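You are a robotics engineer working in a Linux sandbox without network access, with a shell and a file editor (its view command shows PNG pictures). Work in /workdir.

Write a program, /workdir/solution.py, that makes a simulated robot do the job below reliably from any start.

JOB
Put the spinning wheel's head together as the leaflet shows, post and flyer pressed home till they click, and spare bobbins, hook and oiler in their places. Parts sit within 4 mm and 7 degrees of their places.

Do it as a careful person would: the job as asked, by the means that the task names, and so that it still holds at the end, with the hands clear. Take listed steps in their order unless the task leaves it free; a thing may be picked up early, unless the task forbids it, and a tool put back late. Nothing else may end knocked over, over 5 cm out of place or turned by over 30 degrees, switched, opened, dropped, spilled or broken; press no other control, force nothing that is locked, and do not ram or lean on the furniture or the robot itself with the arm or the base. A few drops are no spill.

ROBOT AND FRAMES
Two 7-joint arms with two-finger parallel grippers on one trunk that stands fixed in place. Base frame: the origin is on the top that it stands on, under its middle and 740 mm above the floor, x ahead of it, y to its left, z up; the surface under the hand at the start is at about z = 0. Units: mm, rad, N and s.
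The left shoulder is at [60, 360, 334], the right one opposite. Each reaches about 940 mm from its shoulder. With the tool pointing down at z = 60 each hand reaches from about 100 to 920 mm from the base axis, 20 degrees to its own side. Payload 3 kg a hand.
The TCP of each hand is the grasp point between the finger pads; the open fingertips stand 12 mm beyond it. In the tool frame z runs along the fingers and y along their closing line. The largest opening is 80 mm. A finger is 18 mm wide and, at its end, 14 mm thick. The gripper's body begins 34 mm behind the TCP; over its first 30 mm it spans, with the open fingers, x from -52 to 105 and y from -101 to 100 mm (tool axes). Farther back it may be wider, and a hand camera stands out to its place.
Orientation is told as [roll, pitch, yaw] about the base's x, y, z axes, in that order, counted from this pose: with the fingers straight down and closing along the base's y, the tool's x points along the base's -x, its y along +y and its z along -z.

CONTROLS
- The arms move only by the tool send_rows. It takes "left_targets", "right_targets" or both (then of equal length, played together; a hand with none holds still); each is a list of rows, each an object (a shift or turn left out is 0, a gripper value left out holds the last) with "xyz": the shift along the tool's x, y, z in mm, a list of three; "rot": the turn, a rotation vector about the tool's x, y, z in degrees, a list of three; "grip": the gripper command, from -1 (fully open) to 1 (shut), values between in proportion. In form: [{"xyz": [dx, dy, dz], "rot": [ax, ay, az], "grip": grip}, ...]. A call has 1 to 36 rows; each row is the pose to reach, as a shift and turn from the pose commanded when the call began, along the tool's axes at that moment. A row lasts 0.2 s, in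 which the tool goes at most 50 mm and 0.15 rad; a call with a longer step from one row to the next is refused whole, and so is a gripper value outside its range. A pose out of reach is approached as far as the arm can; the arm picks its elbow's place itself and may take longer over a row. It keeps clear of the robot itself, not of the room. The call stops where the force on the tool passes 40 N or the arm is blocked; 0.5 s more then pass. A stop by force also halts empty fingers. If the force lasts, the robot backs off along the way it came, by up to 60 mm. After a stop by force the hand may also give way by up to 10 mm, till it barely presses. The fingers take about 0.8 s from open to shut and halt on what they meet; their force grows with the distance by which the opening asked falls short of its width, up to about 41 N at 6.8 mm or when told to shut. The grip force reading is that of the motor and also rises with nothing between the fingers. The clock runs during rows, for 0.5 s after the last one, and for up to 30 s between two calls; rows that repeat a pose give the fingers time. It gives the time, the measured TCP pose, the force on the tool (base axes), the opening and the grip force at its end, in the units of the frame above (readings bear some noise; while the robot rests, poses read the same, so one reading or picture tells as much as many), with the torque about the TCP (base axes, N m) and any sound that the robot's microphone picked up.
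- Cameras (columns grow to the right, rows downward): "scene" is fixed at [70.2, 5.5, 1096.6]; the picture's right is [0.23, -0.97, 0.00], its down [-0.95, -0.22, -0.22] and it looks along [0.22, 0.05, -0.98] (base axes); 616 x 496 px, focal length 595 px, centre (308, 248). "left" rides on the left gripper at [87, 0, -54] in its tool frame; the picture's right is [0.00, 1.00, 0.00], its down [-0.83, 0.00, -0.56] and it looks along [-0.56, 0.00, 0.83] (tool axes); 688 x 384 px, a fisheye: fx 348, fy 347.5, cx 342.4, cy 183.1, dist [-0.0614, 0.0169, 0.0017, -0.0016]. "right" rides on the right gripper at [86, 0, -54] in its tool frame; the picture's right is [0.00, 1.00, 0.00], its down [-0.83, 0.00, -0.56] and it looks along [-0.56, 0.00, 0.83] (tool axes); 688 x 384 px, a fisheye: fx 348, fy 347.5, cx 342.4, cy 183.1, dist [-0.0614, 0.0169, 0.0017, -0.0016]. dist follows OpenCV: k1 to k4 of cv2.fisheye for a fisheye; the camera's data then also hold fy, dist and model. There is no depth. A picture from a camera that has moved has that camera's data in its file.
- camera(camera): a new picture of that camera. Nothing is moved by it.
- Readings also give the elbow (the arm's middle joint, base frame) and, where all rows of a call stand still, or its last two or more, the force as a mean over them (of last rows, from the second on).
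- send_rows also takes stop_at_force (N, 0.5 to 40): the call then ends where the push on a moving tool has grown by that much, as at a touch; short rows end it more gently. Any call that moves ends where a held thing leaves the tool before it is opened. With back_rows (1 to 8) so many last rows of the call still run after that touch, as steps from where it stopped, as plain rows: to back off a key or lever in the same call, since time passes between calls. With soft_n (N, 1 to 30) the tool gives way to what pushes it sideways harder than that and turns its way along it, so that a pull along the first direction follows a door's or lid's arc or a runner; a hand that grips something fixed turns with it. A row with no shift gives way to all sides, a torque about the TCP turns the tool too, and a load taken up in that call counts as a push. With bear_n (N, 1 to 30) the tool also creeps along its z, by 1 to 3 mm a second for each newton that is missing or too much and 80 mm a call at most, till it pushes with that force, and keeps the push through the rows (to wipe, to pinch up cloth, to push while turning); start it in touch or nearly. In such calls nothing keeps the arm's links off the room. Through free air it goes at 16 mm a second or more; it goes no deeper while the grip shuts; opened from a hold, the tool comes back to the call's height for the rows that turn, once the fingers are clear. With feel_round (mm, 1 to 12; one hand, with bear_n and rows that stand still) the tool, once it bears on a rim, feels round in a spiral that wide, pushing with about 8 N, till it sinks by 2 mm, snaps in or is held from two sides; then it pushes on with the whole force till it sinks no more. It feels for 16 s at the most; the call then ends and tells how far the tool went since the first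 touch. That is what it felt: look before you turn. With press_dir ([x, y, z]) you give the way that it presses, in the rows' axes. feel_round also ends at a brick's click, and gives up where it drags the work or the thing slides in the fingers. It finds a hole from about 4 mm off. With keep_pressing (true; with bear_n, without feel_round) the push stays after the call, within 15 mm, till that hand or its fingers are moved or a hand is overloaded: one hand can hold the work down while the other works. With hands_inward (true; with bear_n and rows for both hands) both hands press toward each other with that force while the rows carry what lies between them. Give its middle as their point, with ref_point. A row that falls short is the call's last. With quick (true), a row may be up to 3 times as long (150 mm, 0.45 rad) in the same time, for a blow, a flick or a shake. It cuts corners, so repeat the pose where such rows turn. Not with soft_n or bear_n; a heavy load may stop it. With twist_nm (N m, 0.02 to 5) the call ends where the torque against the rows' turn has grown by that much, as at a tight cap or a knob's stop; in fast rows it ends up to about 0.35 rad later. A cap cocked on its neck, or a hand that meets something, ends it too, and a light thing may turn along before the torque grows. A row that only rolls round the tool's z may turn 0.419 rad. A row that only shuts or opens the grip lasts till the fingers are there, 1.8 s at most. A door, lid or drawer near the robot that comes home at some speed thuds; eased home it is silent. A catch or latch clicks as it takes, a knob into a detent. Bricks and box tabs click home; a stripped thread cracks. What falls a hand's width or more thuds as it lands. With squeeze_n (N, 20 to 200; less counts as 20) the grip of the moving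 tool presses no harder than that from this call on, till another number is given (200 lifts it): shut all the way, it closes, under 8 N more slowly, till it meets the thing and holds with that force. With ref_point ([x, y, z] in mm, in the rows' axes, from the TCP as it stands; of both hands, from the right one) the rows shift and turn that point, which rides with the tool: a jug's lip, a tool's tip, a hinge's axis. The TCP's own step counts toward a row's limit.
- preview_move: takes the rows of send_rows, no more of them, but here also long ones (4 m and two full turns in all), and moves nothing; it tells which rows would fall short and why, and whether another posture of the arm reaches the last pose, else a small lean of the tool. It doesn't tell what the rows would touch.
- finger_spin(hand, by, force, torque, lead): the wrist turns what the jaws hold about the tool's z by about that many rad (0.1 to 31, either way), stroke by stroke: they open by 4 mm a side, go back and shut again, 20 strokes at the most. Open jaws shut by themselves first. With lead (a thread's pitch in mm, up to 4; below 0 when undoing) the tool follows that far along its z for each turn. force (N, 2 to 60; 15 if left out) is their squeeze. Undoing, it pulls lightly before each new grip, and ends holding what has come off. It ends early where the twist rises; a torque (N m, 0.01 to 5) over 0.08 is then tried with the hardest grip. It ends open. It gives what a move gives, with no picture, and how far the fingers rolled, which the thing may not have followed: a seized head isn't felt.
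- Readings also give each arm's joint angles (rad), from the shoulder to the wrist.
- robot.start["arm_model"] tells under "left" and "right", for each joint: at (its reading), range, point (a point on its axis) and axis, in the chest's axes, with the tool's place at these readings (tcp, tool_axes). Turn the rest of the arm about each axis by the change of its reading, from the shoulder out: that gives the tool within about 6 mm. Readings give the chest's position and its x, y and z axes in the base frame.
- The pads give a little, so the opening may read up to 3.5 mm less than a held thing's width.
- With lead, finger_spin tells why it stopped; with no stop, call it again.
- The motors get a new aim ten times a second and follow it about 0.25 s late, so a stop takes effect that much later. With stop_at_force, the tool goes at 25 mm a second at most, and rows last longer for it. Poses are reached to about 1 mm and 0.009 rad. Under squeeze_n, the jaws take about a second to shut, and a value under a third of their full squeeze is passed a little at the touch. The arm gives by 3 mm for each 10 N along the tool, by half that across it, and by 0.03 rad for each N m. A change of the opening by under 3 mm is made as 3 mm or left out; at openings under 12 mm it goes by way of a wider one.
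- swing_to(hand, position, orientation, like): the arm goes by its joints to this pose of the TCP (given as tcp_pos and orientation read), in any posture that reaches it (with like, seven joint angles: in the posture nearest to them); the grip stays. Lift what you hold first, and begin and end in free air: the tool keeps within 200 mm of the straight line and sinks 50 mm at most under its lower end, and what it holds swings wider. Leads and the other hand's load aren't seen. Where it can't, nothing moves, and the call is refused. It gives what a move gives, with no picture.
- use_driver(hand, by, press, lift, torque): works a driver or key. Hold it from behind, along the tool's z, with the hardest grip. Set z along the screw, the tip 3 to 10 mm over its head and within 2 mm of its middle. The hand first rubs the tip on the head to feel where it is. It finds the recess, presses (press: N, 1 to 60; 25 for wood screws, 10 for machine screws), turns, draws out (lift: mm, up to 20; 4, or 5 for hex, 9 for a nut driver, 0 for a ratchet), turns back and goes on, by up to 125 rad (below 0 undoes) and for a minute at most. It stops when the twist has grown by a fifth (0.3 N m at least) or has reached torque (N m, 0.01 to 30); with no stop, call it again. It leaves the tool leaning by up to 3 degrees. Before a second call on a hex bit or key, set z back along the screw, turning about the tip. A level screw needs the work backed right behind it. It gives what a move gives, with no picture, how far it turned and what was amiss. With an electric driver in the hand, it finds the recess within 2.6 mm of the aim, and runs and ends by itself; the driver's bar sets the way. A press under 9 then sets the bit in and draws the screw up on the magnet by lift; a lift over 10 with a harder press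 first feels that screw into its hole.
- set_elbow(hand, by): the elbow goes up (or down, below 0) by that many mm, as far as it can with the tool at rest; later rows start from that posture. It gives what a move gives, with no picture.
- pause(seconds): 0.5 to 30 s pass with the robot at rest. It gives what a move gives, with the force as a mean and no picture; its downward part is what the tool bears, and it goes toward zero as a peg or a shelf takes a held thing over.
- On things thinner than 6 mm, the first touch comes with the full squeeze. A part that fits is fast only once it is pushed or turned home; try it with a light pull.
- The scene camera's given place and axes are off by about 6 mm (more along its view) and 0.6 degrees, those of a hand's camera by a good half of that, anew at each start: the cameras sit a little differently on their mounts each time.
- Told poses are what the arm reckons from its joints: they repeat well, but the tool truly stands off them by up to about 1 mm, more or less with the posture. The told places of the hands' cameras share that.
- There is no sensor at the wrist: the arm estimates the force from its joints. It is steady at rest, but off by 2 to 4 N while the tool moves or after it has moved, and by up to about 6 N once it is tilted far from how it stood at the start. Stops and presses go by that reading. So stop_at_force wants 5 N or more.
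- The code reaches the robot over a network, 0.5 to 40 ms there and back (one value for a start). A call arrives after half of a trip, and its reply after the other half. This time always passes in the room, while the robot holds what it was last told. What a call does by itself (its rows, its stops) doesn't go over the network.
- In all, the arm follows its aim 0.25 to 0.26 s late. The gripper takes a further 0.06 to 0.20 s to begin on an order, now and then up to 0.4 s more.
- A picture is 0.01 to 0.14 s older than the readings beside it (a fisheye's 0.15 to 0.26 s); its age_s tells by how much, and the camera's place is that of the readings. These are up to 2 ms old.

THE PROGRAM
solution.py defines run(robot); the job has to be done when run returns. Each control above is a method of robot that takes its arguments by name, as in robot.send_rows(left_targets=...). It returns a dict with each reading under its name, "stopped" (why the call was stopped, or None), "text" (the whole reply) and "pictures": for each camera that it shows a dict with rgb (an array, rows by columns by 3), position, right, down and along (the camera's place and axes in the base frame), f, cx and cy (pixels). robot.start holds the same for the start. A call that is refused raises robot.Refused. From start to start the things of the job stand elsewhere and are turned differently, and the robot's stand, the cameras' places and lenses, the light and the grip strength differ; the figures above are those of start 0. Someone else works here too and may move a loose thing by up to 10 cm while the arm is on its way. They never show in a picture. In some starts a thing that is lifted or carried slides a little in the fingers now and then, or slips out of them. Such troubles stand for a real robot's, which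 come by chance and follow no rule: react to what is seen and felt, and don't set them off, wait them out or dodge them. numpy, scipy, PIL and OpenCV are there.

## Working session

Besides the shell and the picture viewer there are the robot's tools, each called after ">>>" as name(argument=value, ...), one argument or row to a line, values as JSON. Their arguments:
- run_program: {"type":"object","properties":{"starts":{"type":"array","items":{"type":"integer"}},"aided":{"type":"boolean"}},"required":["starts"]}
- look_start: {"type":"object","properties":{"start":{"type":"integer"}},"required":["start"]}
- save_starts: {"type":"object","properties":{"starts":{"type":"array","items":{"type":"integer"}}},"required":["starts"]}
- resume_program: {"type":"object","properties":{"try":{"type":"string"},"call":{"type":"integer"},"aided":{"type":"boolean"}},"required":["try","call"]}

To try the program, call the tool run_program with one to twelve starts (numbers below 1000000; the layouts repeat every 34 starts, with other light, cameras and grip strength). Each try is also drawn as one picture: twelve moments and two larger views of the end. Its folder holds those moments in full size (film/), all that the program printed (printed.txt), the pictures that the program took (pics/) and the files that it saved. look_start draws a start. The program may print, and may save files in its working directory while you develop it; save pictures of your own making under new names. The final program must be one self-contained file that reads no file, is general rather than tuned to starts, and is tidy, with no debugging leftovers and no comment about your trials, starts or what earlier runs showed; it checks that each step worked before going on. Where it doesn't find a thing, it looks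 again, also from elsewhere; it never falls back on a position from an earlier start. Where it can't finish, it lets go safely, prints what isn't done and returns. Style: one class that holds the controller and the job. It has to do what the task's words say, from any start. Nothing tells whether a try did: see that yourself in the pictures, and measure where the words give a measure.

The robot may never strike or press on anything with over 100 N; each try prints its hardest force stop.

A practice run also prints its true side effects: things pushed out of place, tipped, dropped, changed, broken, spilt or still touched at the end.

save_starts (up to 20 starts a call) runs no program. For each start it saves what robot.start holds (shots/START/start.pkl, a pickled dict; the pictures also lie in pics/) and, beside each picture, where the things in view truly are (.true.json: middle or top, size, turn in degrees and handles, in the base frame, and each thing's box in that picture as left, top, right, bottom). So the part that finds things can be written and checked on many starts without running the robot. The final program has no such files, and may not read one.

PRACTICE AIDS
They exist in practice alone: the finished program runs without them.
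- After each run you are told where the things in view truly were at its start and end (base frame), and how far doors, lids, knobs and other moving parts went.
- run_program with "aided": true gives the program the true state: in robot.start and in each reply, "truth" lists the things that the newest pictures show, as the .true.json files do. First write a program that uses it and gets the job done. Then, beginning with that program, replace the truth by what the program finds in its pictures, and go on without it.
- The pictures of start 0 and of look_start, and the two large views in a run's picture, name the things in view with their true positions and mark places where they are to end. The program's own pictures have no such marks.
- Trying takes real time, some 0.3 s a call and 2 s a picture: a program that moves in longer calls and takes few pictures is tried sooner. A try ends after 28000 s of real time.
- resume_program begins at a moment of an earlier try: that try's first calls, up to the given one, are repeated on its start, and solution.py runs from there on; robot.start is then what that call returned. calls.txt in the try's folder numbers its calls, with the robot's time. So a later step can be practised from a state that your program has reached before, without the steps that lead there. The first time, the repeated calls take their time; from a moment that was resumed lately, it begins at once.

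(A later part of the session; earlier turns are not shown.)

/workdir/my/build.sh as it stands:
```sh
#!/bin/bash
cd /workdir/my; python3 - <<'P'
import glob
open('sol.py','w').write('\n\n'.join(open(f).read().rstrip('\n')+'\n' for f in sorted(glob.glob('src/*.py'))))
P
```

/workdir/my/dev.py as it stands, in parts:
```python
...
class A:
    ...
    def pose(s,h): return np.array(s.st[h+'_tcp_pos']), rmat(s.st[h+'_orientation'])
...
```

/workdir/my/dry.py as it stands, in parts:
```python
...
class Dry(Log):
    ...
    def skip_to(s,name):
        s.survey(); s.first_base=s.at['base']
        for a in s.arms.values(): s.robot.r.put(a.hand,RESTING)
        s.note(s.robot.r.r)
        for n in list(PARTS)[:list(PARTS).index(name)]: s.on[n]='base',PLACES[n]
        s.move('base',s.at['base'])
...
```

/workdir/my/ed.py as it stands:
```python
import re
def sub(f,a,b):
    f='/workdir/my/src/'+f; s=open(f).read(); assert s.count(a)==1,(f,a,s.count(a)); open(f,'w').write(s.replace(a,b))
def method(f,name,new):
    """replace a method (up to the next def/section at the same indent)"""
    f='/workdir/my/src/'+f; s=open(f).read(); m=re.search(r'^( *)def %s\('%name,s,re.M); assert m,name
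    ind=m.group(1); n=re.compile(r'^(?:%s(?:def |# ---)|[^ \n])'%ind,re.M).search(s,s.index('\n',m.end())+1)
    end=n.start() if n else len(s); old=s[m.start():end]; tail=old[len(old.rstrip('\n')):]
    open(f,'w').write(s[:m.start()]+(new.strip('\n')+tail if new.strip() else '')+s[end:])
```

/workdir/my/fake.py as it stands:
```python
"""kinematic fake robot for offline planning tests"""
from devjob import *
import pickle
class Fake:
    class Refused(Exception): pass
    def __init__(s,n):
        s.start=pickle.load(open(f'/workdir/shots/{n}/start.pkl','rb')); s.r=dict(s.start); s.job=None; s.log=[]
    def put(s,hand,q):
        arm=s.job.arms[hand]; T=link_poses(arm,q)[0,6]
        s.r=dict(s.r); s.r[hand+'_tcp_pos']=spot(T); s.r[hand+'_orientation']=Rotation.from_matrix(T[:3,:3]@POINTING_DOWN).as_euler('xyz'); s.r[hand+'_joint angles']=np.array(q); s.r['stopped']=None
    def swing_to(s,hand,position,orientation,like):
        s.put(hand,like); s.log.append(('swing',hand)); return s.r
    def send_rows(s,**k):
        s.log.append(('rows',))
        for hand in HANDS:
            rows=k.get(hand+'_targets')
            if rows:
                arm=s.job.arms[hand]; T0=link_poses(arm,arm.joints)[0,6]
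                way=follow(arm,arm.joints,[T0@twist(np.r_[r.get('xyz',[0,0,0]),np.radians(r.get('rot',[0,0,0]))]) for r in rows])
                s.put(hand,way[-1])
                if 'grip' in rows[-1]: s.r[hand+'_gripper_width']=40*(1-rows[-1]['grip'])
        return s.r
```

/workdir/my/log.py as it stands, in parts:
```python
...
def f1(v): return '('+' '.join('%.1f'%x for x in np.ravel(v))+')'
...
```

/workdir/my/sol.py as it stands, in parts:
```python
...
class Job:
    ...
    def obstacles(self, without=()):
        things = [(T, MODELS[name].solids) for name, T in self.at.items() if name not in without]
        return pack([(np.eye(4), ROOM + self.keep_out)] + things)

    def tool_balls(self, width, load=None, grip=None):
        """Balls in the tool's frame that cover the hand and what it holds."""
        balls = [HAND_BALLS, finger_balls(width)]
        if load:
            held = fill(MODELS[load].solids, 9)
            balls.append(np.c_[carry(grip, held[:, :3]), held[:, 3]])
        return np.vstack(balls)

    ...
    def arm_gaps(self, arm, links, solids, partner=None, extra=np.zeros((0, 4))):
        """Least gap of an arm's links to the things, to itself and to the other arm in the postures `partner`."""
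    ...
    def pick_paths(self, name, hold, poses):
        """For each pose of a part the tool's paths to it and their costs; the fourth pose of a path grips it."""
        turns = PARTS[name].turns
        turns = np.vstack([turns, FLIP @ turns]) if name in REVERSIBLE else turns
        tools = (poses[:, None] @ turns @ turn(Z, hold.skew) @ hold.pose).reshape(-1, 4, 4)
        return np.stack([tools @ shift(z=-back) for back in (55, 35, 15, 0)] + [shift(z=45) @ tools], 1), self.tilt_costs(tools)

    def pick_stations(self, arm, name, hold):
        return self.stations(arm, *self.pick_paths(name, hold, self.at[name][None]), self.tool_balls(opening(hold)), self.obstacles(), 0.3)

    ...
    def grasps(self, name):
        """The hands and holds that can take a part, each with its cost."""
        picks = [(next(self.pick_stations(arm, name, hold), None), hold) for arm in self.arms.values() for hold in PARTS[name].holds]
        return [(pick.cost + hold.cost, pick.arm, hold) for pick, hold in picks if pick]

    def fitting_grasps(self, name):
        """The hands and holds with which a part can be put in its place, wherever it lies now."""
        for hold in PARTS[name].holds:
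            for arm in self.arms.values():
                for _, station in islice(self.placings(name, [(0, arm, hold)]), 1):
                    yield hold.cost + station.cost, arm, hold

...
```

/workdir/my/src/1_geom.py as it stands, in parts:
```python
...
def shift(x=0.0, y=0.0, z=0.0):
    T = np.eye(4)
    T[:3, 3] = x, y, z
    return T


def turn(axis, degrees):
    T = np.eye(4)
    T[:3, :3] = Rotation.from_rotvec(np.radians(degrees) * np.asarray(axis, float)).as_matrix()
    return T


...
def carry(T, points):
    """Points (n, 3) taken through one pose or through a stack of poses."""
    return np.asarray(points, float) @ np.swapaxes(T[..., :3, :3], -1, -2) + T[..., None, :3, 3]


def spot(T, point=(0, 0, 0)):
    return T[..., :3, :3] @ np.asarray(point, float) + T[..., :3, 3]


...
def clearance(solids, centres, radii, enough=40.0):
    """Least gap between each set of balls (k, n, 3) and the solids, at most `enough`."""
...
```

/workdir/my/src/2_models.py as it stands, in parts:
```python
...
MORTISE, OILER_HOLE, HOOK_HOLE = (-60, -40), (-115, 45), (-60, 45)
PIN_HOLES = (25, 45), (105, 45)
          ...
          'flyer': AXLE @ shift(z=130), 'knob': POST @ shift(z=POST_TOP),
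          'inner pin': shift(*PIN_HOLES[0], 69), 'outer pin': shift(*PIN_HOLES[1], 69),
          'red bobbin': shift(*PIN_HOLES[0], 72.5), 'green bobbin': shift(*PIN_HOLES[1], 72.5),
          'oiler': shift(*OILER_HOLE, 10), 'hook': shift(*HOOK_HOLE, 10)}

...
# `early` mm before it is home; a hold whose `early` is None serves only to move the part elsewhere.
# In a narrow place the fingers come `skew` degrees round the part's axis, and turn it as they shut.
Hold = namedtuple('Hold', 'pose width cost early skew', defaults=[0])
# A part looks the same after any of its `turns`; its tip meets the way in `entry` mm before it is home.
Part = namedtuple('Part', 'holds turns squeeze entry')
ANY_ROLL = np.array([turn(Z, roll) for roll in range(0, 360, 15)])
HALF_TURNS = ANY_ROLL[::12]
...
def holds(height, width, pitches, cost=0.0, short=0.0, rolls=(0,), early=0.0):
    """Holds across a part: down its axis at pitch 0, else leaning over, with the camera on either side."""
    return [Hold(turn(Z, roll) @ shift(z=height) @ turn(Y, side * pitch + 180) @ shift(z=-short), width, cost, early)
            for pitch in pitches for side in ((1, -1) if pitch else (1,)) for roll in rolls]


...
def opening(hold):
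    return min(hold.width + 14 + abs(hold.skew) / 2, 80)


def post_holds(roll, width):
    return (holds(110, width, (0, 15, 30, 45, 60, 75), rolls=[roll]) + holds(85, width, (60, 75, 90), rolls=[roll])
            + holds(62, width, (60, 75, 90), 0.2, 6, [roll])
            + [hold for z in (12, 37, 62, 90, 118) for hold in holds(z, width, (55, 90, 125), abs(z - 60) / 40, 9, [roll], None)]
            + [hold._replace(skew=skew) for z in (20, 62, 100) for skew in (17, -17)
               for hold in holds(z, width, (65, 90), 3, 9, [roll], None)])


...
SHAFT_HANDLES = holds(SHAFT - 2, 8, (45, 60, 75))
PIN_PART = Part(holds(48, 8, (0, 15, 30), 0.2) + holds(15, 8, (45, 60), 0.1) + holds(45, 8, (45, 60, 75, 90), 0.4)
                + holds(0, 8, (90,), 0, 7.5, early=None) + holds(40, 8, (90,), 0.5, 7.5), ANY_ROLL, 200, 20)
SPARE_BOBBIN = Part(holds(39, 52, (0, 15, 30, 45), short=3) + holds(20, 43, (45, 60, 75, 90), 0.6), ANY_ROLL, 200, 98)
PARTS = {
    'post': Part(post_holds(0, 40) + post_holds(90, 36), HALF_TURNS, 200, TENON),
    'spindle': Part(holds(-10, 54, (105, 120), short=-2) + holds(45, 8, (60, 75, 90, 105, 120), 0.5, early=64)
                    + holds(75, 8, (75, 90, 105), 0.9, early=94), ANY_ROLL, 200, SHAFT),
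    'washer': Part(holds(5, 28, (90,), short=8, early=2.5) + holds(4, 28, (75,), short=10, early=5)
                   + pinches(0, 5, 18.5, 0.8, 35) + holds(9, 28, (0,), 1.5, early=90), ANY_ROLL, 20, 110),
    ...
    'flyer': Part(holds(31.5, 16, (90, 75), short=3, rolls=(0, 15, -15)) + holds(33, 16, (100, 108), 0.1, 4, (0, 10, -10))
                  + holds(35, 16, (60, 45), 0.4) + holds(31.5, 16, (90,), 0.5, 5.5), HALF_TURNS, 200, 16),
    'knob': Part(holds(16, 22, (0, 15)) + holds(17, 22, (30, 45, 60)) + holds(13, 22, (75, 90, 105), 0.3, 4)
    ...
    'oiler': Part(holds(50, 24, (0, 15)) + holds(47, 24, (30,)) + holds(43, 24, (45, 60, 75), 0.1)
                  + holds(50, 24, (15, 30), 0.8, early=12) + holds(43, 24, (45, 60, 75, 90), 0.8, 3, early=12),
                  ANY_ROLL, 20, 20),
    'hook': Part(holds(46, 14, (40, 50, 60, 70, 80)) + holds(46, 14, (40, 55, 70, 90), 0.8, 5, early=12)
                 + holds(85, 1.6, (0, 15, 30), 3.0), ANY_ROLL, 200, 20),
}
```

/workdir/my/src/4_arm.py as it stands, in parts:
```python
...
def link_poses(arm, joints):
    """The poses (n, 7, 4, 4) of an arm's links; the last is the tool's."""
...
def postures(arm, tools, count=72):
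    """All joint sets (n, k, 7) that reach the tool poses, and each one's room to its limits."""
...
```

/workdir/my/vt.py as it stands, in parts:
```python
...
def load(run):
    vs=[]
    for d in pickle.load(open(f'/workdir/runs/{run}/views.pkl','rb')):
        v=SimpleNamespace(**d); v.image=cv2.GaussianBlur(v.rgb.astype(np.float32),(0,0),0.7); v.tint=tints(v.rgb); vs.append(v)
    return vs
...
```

```bash
cd /workdir/my; cat g3.py g1.py top.py; python3 top.py 3,13,15,17,22,26,30,32,33
```

```text
import dry; from dry import *
dry.V=False
def hs(name,arm,h): return '%s%d[z%d p%d%s%s]'%(arm.hand[0],[x is h for x in PARTS[name].holds].index(True),h.pose[2,3],angle(h.pose[:3,2],-Z),'y' if abs(h.pose[1,1])>.7 else 'x','' if h.early is not None else '-')
for a in sys.argv[1:]:
    n,name=a.split(':'); name=[p for p in PARTS if p.startswith(name)][0]; j=Dry(int(n)); j.skip_to(name); b=j.at['base']
    print('==',n,name,'base',f1(spot(b)),round(np.degrees(np.arctan2(b[1,0],b[0,0]))),'part',f1(spot(j.at[name])),f1(j.at[name][:3,2]))
    print(' can',*[hs(name,a,h) for c,a,h in j.grasps(name)][:14]); print(' want',*[hs(name,a,h) for a,h in j.fitting_grasps(name)][:12])
import dry; from dry import *
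dry.V=True
class D(Dry):
    def reach(s,stations,*a,**k):
        st=list(islice(stations,4)); print('      reach',len(st),[(x.arm.hand,round(x.cost,1)) for x in st]); return super().reach(iter(st),*a,**k)
    def route(s,arm,goal,partner):
        t=time.process_time(); r=super().route(arm,goal,partner)
        if r is None: print('      NO ROUTE',arm.hand,arm.joints.round(2),goal.round(2),'%.1f'%(time.process_time()-t),s.arm_gaps(arm,link_poses(arm,[arm.joints,goal]),s.obstacles(),partner).round())
        return r
    def fit(s,items,views,*a,**k):
        for i in items: i.support,i.count=.8,200
for a in sys.argv[1:]:
    n,name=a.split(':'); name=[p for p in PARTS if p.startswith(name)][0]; j=D(int(n)); j.skip_to(name); b=j.at['base']
    print('==',n,name,'base',f1(spot(b)),round(np.degrees(np.arctan2(b[1,0],b[0,0]))),'part',f1(spot(j.at[name])),f1(j.at[name][:3,2]))
    try:
        j.assemble(name)
        if name=='spindle': j.seat_spindle()
    except Setback as e: print('FAIL',e)
"""top.py n,n : plan view of layouts"""
from dry import *
from lib import tile
def plan(j,label):
    im=np.full((290,560,3),235,np.uint8); P=lambda p:np.c_[(900-p[:,1])*.33-10,(780-p[:,0])*.33].astype(np.int32)
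    C={'robot':(120,120,120),'paper':(150,200,255),'other':(255,200,200),'mahogany':(140,50,30),'beech':(200,160,90),'steel':(0,0,0),'red':(255,0,0),'green':(0,160,0),'blue':(0,0,255),'yellow':(220,200,0),'black':(0,0,0),'brass':(200,160,0)}
    for n,T,ss in [('',np.eye(4),ROOM[2:]+j.keep_out)]+[(n,T,MODELS[n].solids) for n,T in sorted(j.at.items(),key=lambda x:x[0] in PARTS)]:
        for s in ss:
            ring=np.vstack([p for p,_ in perimeter(s.half,s.round,0,s.half[:2].max()/8)]); pts=carry(T@s.pose,np.vstack([ring+s.half[2]*Z,ring-s.half[2]*Z]))
            c=C.get(s.stuff,(0,0,0)); c=(225,205,160) if 'board' in n else (200,130,110) if n=='base' else c
            cv2.fillConvexPoly(im,cv2.convexHull(P(pts)),c)
    if 'base' in j.at:
        a=P(carry(j.at['base'],[(-110,-40,0),(110,-40,0),(-60,-40,0)])); cv2.arrowedLine(im,a[0],a[1],(0,0,0),1); cv2.circle(im,a[2],4,(0,0,0),-1)
    cv2.putText(im,str(label),(5,20),0,.7,(0,0,0),2); return im
if __name__=='__main__':
    ims=[]
    for n in map(int,sys.argv[1].split(',')):
        j=Dry(n); j.skip_to('post'); ims.append(plan(j,n))
    tile(ims,3,'v.png')
```

View /workdir/start0/pics/000_scene.png

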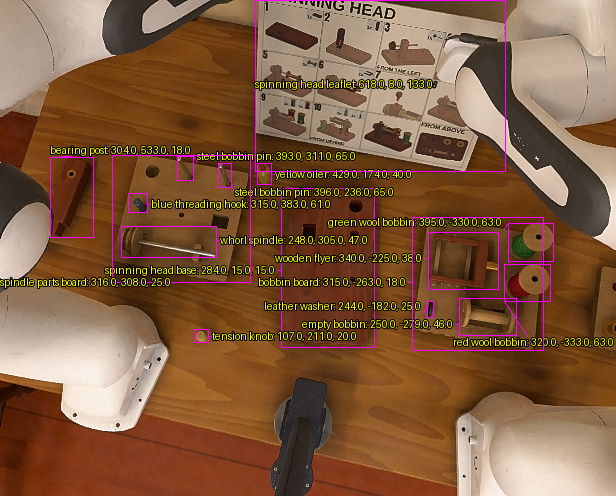

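View /workdir/my/v.png

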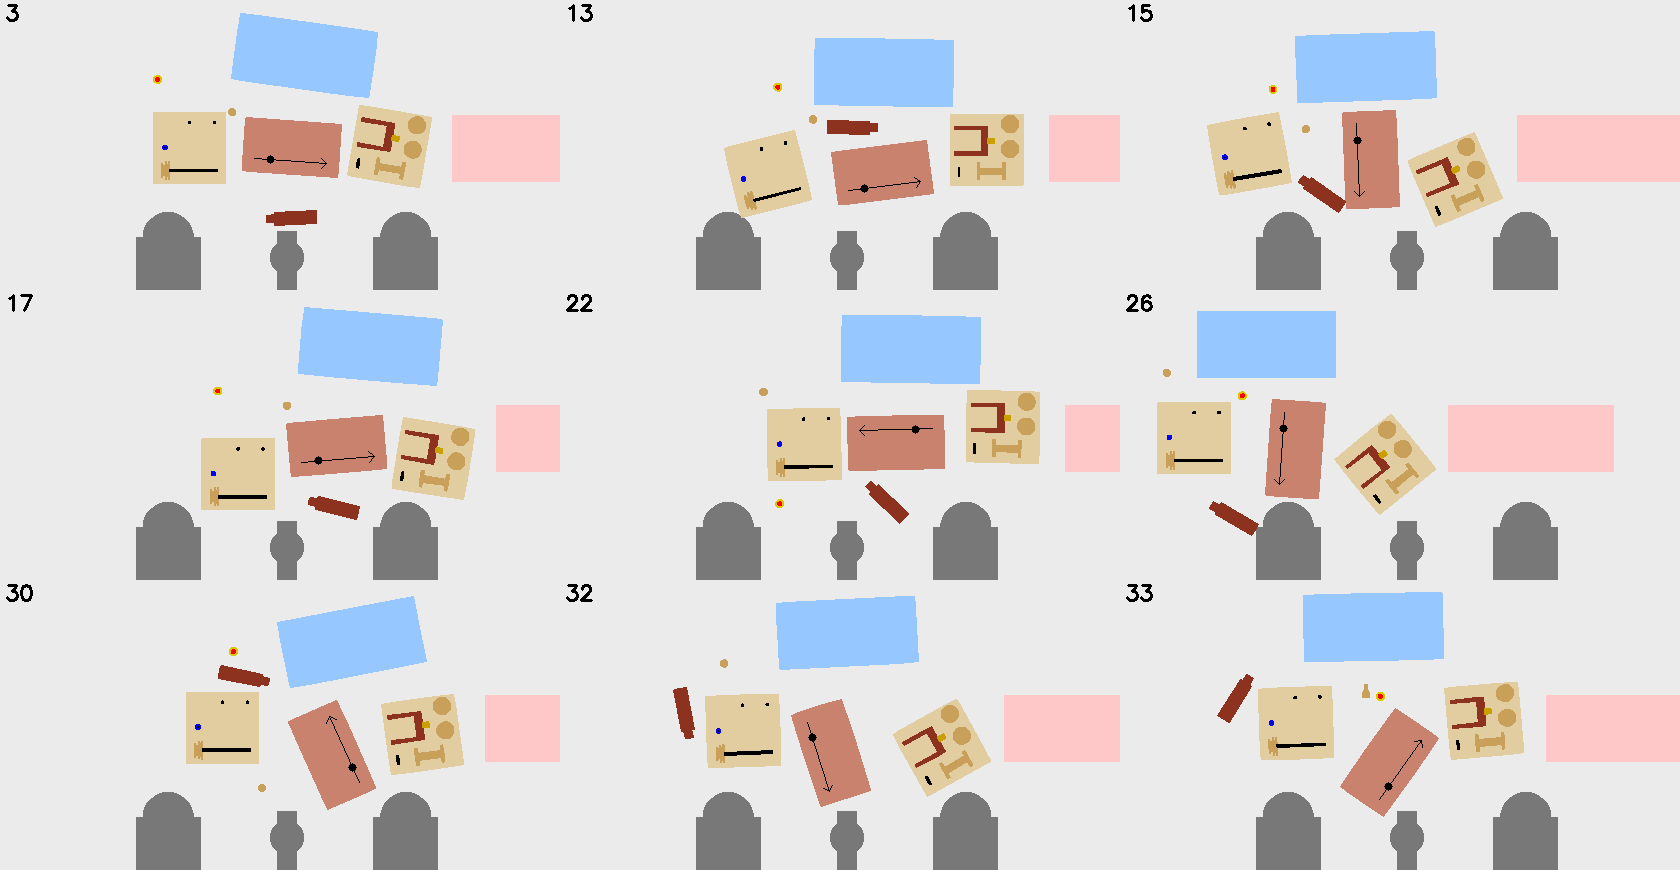

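```bash
cd /workdir/my; export OMP_NUM_THREADS=1 OPENBLAS_NUM_THREADS=1; sed -i 's/for a,h in j.fitting_grasps(name)/for _,a,h in j.fitting_grasps(name)/' g3.py; (python3 g3.py 13:flyer 22:flyer 32:empty 26:outer 33:knob > /tmp/a.txt &  python3 g3.py 15:post 17:empty 30:flyer 3:flyer 26:flyer > /tmp/b.txt; wait); cat /tmp/a.txt /tmp/b.txt
```

```text
== 13 flyer base (256.0 -108.0 0.0) -83 part (353.3 -407.2 38.0) (0.0 -1.0 0.0)
 can l18[z31 p107y] r2[z31 p89y] r12[z32 p99y] r14[z32 p99y] r18[z31 p107y]
 want r1[z31 p89y] l2[z31 p89y] r4[z31 p90y] l5[z31 p90y] r6[z32 p75y] l8[z32 p75y] r9[z32 p75y] l11[z32 p75y] l13[z32 p99y] l14[z32 p99y] l16[z32 p100y] l17[z32 p100y]
== 22 flyer base (317.0 -149.0 0.0) 91 part (392.6 -456.7 38.0) (-0.0 -1.0 0.0)
 can r2[z31 p89y] r12[z32 p99y] r14[z32 p99y] r18[z31 p107y]
 want l0[z31 p89y] l1[z31 p89y] l2[z31 p89y] l3[z31 p90y] l4[z31 p90y] l5[z31 p90y] l6[z32 p75y] l7[z32 p75y] l8[z32 p75y] l9[z32 p75y] l10[z32 p75y] l11[z32 p75y]
== 32 empty bobbin base (257.0 48.0 0.0) -162 part (220.8 -330.7 45.7) (0.5 -0.9 0.0)
 can l17[z39 p90x] l18[z39 p90x] l19[z-39 p90x] l20[z-39 p90x]
 want l0[z0 p89y] r0[z0 p89y] l1[z0 p90y] r1[z0 p90y] l3[z-8 p75y] r3[z-8 p75y] l4[z8 p104y] r4[z8 p104y] l19[z-39 p90x] r19[z-39 p90x] l20[z-39 p90x] r20[z-39 p90x]
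== 26 outer pin base (297.0 338.0 0.0) 176 part (408.5 570.0 65.0) (0.0 0.0 1.0)
 can l0[z48 p0y] l1[z48 p14y] l2[z48 p15y] l3[z48 p30y] l4[z48 p29y] l5[z15 p45y] l6[z15 p45y] l7[z15 p59y] l8[z15 p60y] l9[z45 p45y] l10[z45 p45y] l11[z45 p59y] l12[z45 p60y] l13[z45 p75y]
 want r2[z48 p15y] r4[z48 p29y] r9[z45 p45y] l11[z45 p59y] r11[z45 p59y] l12[z45 p60y] r12[z45 p60y] l13[z45 p75y] r13[z45 p75y] l14[z45 p75y] r14[z45 p75y]
== 33 knob base (227.0 53.0 0.0) -35 part (445.0 124.0 11.0) (-1.0 -0.0 0.0)
 can l15[z2 p90x-] l16[z2 p90x-] r15[z2 p90x-] r16[z2 p90x-]
 want l0[z16 p0y] r0[z16 p0y] l1[z16 p14y] r1[z16 p14y] l2[z16 p15y] r2[z16 p15y] l3[z17 p30y] r3[z17 p30y] l4[z17 p29y] r4[z17 p29y] l5[z17 p45y] r5[z17 p45y]
== 15 post base (296.0 109.0 0.0) -178 part (225.0 302.4 18.0) (-0.6 -0.8 0.0)
 can
 want l0[z110 p0y] r0[z110 p0y] l1[z110 p14y] r1[z110 p14y] l2[z110 p15y] r2[z110 p15y] l3[z110 p30y] r3[z110 p30y] l4[z110 p29y] r4[z110 p29y] l5[z110 p45y] r5[z110 p45y]
== 17 empty bobbin base (307.0 -151.0 0.0) -85 part (202.4 -446.1 45.7) (-0.2 -1.0 0.0)
 can
 want l0[z0 p89y] r0[z0 p89y] l1[z0 p90y] r1[z0 p90y] l2[z-8 p75y] r2[z-8 p75y] l3[z-8 p75y] r3[z-8 p75y] l4[z8 p104y] r4[z8 p104y] r6[z39 p30y] r7[z39 p29y]
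== 30 flyer base (250.0 -137.0 0.0) 24 part (336.7 -390.6 38.0) (0.1 -1.0 0.0)
 can l12[z32 p99y] l18[z31 p107y] r2[z31 p89y] r12[z32 p99y] r14[z32 p99y] r18[z31 p107y]
 want l0[z31 p89y] r1[z31 p89y] l2[z31 p89y] l6[z32 p75y] l7[z32 p75y] l8[z32 p75y] r8[z32 p75y] l9[z32 p75y] l10[z32 p75y] r11[z32 p75y] r13[z32 p99y] r18[z31 p107y]
== 3 flyer base (333.0 -14.0 0.0) -94 part (365.8 -299.2 38.0) (-0.2 -1.0 0.0)
 can l2[z31 p89y] l12[z32 p99y] l14[z32 p99y] l18[z31 p107y] r2[z31 p89y] r12[z32 p99y] r14[z32 p99y] r18[z31 p107y]
 want l0[z31 p89y] r0[z31 p89y] l1[z31 p89y] r1[z31 p89y] l2[z31 p89y] r2[z31 p89y] l3[z31 p90y] r3[z31 p90y] l4[z31 p90y] r4[z31 p90y] l5[z31 p90y] r5[z31 p90y]
== 26 flyer base (297.0 338.0 0.0) 176 part (262.6 96.0 38.0) (0.6 -0.8 0.0)
 can l2[z31 p89y] l12[z32 p99y] l14[z32 p99y] l18[z31 p107y] r2[z31 p89y] r12[z32 p99y] r14[z32 p99y] r18[z31 p107y]
 want
```

```bash
cd /workdir/my; export OMP_NUM_THREADS=1 OPENBLAS_NUM_THREADS=1
python3 - <<'P'
from ed import *
sub('2_models.py',"""'inner pin': shift(*PIN_HOLES[0], 69), 'outer pin': shift(*PIN_HOLES[1], 69),""","""'inner pin': shift(*PIN_HOLES[0], 65), 'outer pin': shift(*PIN_HOLES[1], 65),""")
sub('2_models.py',"""'oiler': shift(*OILER_HOLE, 10), 'hook': shift(*HOOK_HOLE, 10)}""","""'oiler': shift(*OILER_HOLE, 6), 'hook': shift(*HOOK_HOLE, 6)}""")
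sub('2_models.py',"holds(40, 8, (90,), 0.5, 7.5), ANY_ROLL, 200, 20)","holds(40, 8, (90,), 0.5, 7.5), ANY_ROLL, 200, 24)")
sub('2_models.py',"ANY_ROLL, 200, 98)","ANY_ROLL, 200, 94)")
sub('2_models.py',"""early=12),
                  ANY_ROLL, 20, 20),""","""early=14),
                  ANY_ROLL, 20, 24),""")
sub('2_models.py',"holds(50, 24, (15, 30), 0.8, early=12)","holds(50, 24, (15, 30), 0.8, early=14)")
sub('2_models.py',"holds(46, 14, (40, 55, 70, 90), 0.8, 5, early=12)","holds(46, 14, (40, 55, 70, 90), 0.8, 5, early=14)")
sub('2_models.py',"holds(85, 1.6, (0, 15, 30), 3.0), ANY_ROLL, 200, 20)","holds(85, 1.6, (0, 15, 30), 3.0), ANY_ROLL, 200, 24)")
sub('2_models.py',"""'post': Part(post_holds(0, 40) + post_holds(90, 36), HALF_TURNS""","""'post': Part(post_holds(0, 40, 24) + post_holds(90, 36, 30), HALF_TURNS""")
sub('2_models.py',"def post_holds(roll, width):","def post_holds(roll, width, tenon):")
sub('2_models.py',"""            + [hold._replace(skew=skew) for z in (20, 62, 100)""","""            + holds(-14, tenon, (90, 110, 130), 2.5, 3, [roll], None)
            + [hold._replace(skew=skew) for z in (20, 62, 100)""")
sub('2_models.py',"""holds(31.5, 16, (90,), 0.5, 5.5), HALF_TURNS, 200, 16),""","""holds(31.5, 16, (90,), 0.5, 5.5) + holds(32.5, 16, (78,), 0.6, 7)
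                  + [hold._replace(pose=shift(y=38.2) @ hold.pose) for hold in holds(-25, 10.5, (90,), 1, 7, (0, 180), None)],
                  HALF_TURNS, 200, 16),""")
P
./build.sh
cat > g5.py <<'P'
import dry; from dry import *
dry.V=False
def hs(name,arm,h): return '%s%d'%(arm.hand[0],[x is h for x in PARTS[name].holds].index(True))
for a in sys.argv[1:]:
    n,name=a.split(':'); name=[p for p in PARTS if p.startswith(name)][0]; j=Dry(int(n)); j.skip_to(name); b=j.at['base']
    print('==',n,name); print(' want',*[hs(name,a,h) for _,a,h in j.fitting_grasps(name)])
    print(' can',*[hs(name,a,h) for c,a,h in j.grasps(name)])
    for o in list(PARTS)[list(PARTS).index(name)+1:]:
        if np.linalg.norm(spot(j.at[o])-spot(j.at[name]))<170:
            T=j.at.pop(o); print(' without',o,*[hs(name,a,h) for c,a,h in j.grasps(name)]); j.at[o]=T
P
(python3 g5.py 13:flyer 22:flyer 32:empty > /tmp/a.txt &  python3 g5.py 15:post 17:empty  33:knob > /tmp/b.txt; wait); cat /tmp/a.txt /tmp/b.txt
```

```text
== 13 flyer
 want r1 l2 r4 l5 r6 l8 r9 l11 l13 l14 l16 l17 l20 l23 r23 r24 r25 r26 r27
 can l18 l35 r2 r12 r14 r18 r34 r35
 without red bobbin l18 l21 l32 l35 r0 r1 r2 r3 r4 r12 r13 r14 r15 r16 r17 r18 r21 r28 r29 r32 r34 r35
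 without green bobbin l18 l35 r2 r5 r12 r14 r18 r33 r34 r35
== 22 flyer
 want l0 l1 l2 l3 l4 l5 l6 l7 l8 l9 l10 l11 l12 l13 l14 l15 l16 l17 l18 l19 l20 l21 l22 l23 l24 l25 l26 l27 l28 l29 l30 l31
 can r2 r12 r14 r18 r34 r35
 without red bobbin r0 r1 r2 r3 r4 r12 r13 r14 r15 r16 r17 r18 r21 r28 r29 r32 r34 r35
 without green bobbin r2 r5 r12 r14 r18 r33 r34 r35
== 32 empty bobbin
 want l0 r0 l1 r1 l3 r3 l4 r4 l19 r19 l20 r20
 can l17 l18 l19 l20
 without flyer l17 l18 l19 l20
 without red bobbin l17 l18 l19 l20 r17 r18 r19 r20
 without green bobbin l17 l18 l19 l20
== 15 post
 want l0 r0 l1 r1 l2 r2 l3 r3 l4 r4 l5 r5 l6 r6 l7 r7 l8 l9 r9 l10 l11 r11 l12 l13 r13 l15 r15 l17 r17 l18 l19 r19 l83 r83 l84 r84 l85 r85 l86 r86 l87 r87 l88 r88 l89 r89 l90 r90 l91 r91 l92 r92 l93 r93 l94 r94 l95 r95 l96 r96 l97 l98 l99 l100 r100 l101 r101 l102 r102 l103
 can
 without knob
== 17 empty bobbin
 want l0 r0 l1 r1 l2 r2 l3 r3 l4 r4 r6 r7 r8 r9 r10 r11 l12 r12 l13 r13 l14 r14 l15 r15 l17 r17 l18 r18 l19 r19 l20 r20
 can
 without flyer
 without red bobbin r8 r9 r12 r13 r17 r18 r19 r20
 without green bobbin
== 33 knob
 want l0 r0 l1 r1 l2 r2 l3 r3 l4 r4 l5 r5 l6 r6 l7 r7 l8 r8 l9 r9 l10 r10 l11 r11 l12 r12
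 can l15 l16 r15 r16
 without outer pin l15 l16 r15 r16
 without oiler l9 l10 l11 l12 l13 l14 l15 l16 r9 r10 r11 r12 r13 r14 r15 r16Traceback (most recent call last):
  File "/workdir/my/g5.py", line 9, in <module>
    if np.linalg.norm(spot(j.at[o])-spot(j.at[name]))<170:
                           ~~~~^^^
KeyError: 'oiler'
```

```bash
cd /workdir/my; export OMP_NUM_THREADS=1 OPENBLAS_NUM_THREADS=1
cat > g6.py <<'P'
import dry; from dry import *
dry.V=False
n,name=sys.argv[1].split(':'); name=[p for p in PARTS if p.startswith(name)][0]; j=Dry(int(n)); j.skip_to(name)
print(f1(spot(j.at[name])),f1(j.at[name][:3,2]),f1(j.at[name][:3,0]))
for k,h in enumerate(PARTS[name].holds):
    paths,costs=j.pick_paths(name,h,j.at[name][None]); balls=j.tool_balls(opening(h))
    for p,c in zip(paths,costs):
        if not np.isfinite(c): continue
        g=clearance(j.obstacles(),carry(p,balls[:,:3]),balls[:,3]).min()
        tg=clearance(TRUNK,carry(p,HAND_BALLS[:,:3]),HAND_BALLS[:,3],80).min()
        if g>-3 and tg>10:
            out=[]
            for arm in j.arms.values():
                q,room=postures(arm,p[3:4]); ok=room[0]>0.06
                out.append((ok.sum(), round(j.arm_gaps(arm,link_poses(arm,q[0][ok]),j.obstacles(),RESTING).max()) if ok.any() else None))
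            print(k,f1(h.pose[:3,3]),f1(p[3][:3,2]),h.skew,'gap %.1f trunk %.0f'%(g,tg),out)
P
python3 g6.py 15:post; python3 g6.py 3:post; python3 - <<'P'
import json
for c in ['scene','left','right']:
    for t in json.load(open(f'/workdir/shots/15/pics/000_{c}.true.json'))['things']:
        if 'post' in t['name']: print(t)
P
```

```text
(225.0 302.4 18.0) (-0.6 -0.8 0.0) (-0.0 -0.0 -1.0)
55 (2.8 0.0 -15.0) (-0.2 -0.3 -0.9) 0 gap 3.5 trunk 12 [(np.int64(39), -7), (np.int64(17), -7)]
56 (-2.8 0.0 -15.0) (-0.2 -0.3 -0.9) 0 gap 3.5 trunk 12 [(np.int64(35), -10), (np.int64(17), -10)]
57 (2.3 0.0 -15.9) (-0.4 -0.5 -0.8) 0 gap -2.2 trunk 23 [(np.int64(10), 8), (np.int64(0), None)]
(117.2 38.5 18.0) (0.0 -1.0 0.0) (0.0 -0.0 -1.0)
6 (0.0 0.0 110.0) (-0.0 0.7 -0.7) 0 gap 4.3 trunk 33 [(np.int64(35), 10), (np.int64(0), None)]
7 (0.0 0.0 110.0) (-0.0 0.5 -0.9) 0 gap 4.1 trunk 29 [(np.int64(24), 7), (np.int64(46), 7)]
8 (0.0 0.0 110.0) (-0.0 0.5 -0.9) 0 gap 4.1 trunk 27 [(np.int64(34), 5), (np.int64(45), 5)]
9 (0.0 0.0 110.0) (-0.0 0.3 -1.0) 0 gap 4.7 trunk 19 [(np.int64(24), -3), (np.int64(56), -3)]
10 (0.0 0.0 110.0) (-0.0 0.3 -1.0) 0 gap 4.7 trunk 19 [(np.int64(36), -1), (np.int64(62), -1)]
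41 (7.4 0.0 95.2) (-0.0 0.6 -0.8) 0 gap 7.2 trunk 19 [(np.int64(25), -3), (np.int64(40), -3)]
42 (-7.4 0.0 95.2) (-0.0 0.6 -0.8) 0 gap 7.2 trunk 19 [(np.int64(38), 0), (np.int64(41), 0)]
47 (7.4 0.0 123.2) (-0.0 0.6 -0.8) 0 gap 7.2 trunk 46 [(np.int64(25), 19), (np.int64(8), 24)]
48 (-7.4 0.0 123.2) (-0.0 0.6 -0.8) 0 gap 7.2 trunk 32 [(np.int64(34), 14), (np.int64(8), 14)]
49 (9.0 0.0 118.0) (-0.0 -0.0 -1.0) 0 gap 7.2 trunk 16 [(np.int64(21), -6), (np.int64(66), -6)]
50 (-9.0 0.0 118.0) (0.0 -0.0 -1.0) 0 gap 7.2 trunk 16 [(np.int64(36), -6), (np.int64(71), -6)]
57 (2.3 0.0 -15.9) (0.0 -0.6 -0.8) 0 gap 2.8 trunk 12 [(np.int64(0), None), (np.int64(37), -6)]
75 (8.2 0.0 103.8) (0.3 0.4 -0.9) 17 gap 0.1 trunk 12 [(np.int64(31), -7), (np.int64(24), -7)]
79 (8.2 0.0 103.8) (-0.3 0.4 -0.9) -17 gap 0.1 trunk 33 [(np.int64(19), 11), (np.int64(61), 11)]
80 (-8.2 0.0 103.8) (-0.3 0.4 -0.9) -17 gap 0.1 trunk 33 [(np.int64(32), 12), (np.int64(61), 12)]
81 (9.0 0.0 100.0) (-0.3 -0.0 -1.0) -17 gap 2.6 trunk 11 [(np.int64(28), -11), (np.int64(58), -11)]
82 (-9.0 0.0 100.0) (-0.3 -0.0 -1.0) -17 gap 2.6 trunk 11 [(np.int64(40), -11), (np.int64(46), -11)]
{'name': 'bearing post', 'centre': [196.0, 261.0, 18.0], 'size': [36.0, 40.0, 152.0], 'yaw': 55.0, 'tilt': 90, 'foot_top_z': [0.0, 36.0], 'box': [232, 230, 270, 286]}
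{'name': 'bearing post', 'centre': [196.0, 261.0, 18.0], 'size': [36.0, 40.0, 152.0], 'yaw': 55.0, 'tilt': 90, 'foot_top_z': [0.0, 36.0], 'box': [124, -179, 228, -117]}
{'name': 'bearing post', 'centre': [196.0, 261.0, 18.0], 'size': [36.0, 40.0, 152.0], 'yaw': 55.0, 'tilt': 90, 'foot_top_z': [0.0, 36.0], 'box': [584, -135, 659, -60]}
```

```bash
cd /workdir/my; export OMP_NUM_THREADS=1 OPENBLAS_NUM_THREADS=1
cat > g7.py <<'P'
import dry; from dry import *
dry.V=False
name='post'
for n in map(int,sys.argv[1].split(',')):
  j=Dry(n); j.skip_to(name); print('==',n)
  for z,w in ((-14,24),(8,40),(122,40)):
    for pitch in ((110,120,135,150) if z<50 else (25,35,45,55)):
      for short in (3,9):
        for yaw in (0,20,-20):
          for h in holds(z,w,(pitch,),0,short,[0],None):
            h=h._replace(pose=shift(z=z)@turn(X,yaw)@shift(z=-z)@h.pose,width=w+abs(yaw)*.6)
            for arm in j.arms.values():
                s=next(j.pick_stations(arm,name,h),None)
                if s: print(z,pitch,short,yaw,arm.hand,'%.1f'%s.cost)
P
python3 g7.py 15
```

```text
== 15
-14 110 3 20 left 4.8
-14 110 3 20 right 2.2
-14 110 3 -20 left 4.6
-14 110 3 -20 right 2.1
-14 110 9 20 left 5.3
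-14 110 9 20 right 2.0
-14 110 9 -20 left 4.6
-14 110 9 -20 right 1.8
8 110 9 -20 left 4.5
8 110 9 -20 right 2.0
8 120 3 -20 right 1.9
8 120 9 -20 right 1.7
8 135 3 -20 left 3.6
8 135 9 -20 left 3.0
```

```bash
cd /workdir/my; export OMP_NUM_THREADS=1 OPENBLAS_NUM_THREADS=1
python3 - <<'P'
from ed import *
sub('2_models.py',"""# In a narrow place the fingers come `skew` degrees round the part's axis, and turn it as they shut.
Hold = namedtuple('Hold', 'pose width cost early skew', defaults=[0])""","""# In a narrow place the fingers come in a pose that is `askew`, and turn the part as they shut.
Hold = namedtuple('Hold', 'pose width cost early askew', defaults=[None])""")
method('2_models.py','opening','''
def skewed(height, width, pitches, axis, degrees):
    """Holds for which the fingers come turned about an axis of the part, either way."""
    return [hold._replace(askew=shift(z=height) @ turn(axis, skew) @ shift(z=-height) @ hold.pose)
            for skew in (degrees, -degrees) for hold in holds(height, width, pitches, 3, 9, early=None)]


def opening(hold):
    return min(hold.width + (14 if hold.askew is None else 25), 80)
''')
method('2_models.py','post_holds','''
def post_holds(roll, width):
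    return (holds(110, width, (0, 15, 30, 45, 60, 75), rolls=[roll]) + holds(85, width, (60, 75, 90), rolls=[roll])
            + holds(62, width, (60, 75, 90), 0.2, 6, [roll])
            + [hold for z in (12, 37, 62, 90, 120) for hold in holds(z, width, (55, 90, 125), abs(z - 60) / 40, 9, [roll], None)])
''')
s=open('src/2_models.py').read(); print(s[s.index('def post_holds'):s.index('PIN_PART')])
P
```

```text
def post_holds(roll, width):
    return (holds(110, width, (0, 15, 30, 45, 60, 75), rolls=[roll]) + holds(85, width, (60, 75, 90), rolls=[roll])
            + holds(62, width, (60, 75, 90), 0.2, 6, [roll])
            + [hold for z in (12, 37, 62, 90, 120) for hold in holds(z, width, (55, 90, 125), abs(z - 60) / 40, 9, [roll], None)])


POST_HANDLES = holds(60, 40, (60, 75, 90)) + holds(110, 40, (0, 30, 45, 60, 75)) + holds(110, 36, (0, 30, 45, 60, 75), rolls=[90])
SHAFT_HANDLES = holds(SHAFT - 2, 8, (45, 60, 75))
```

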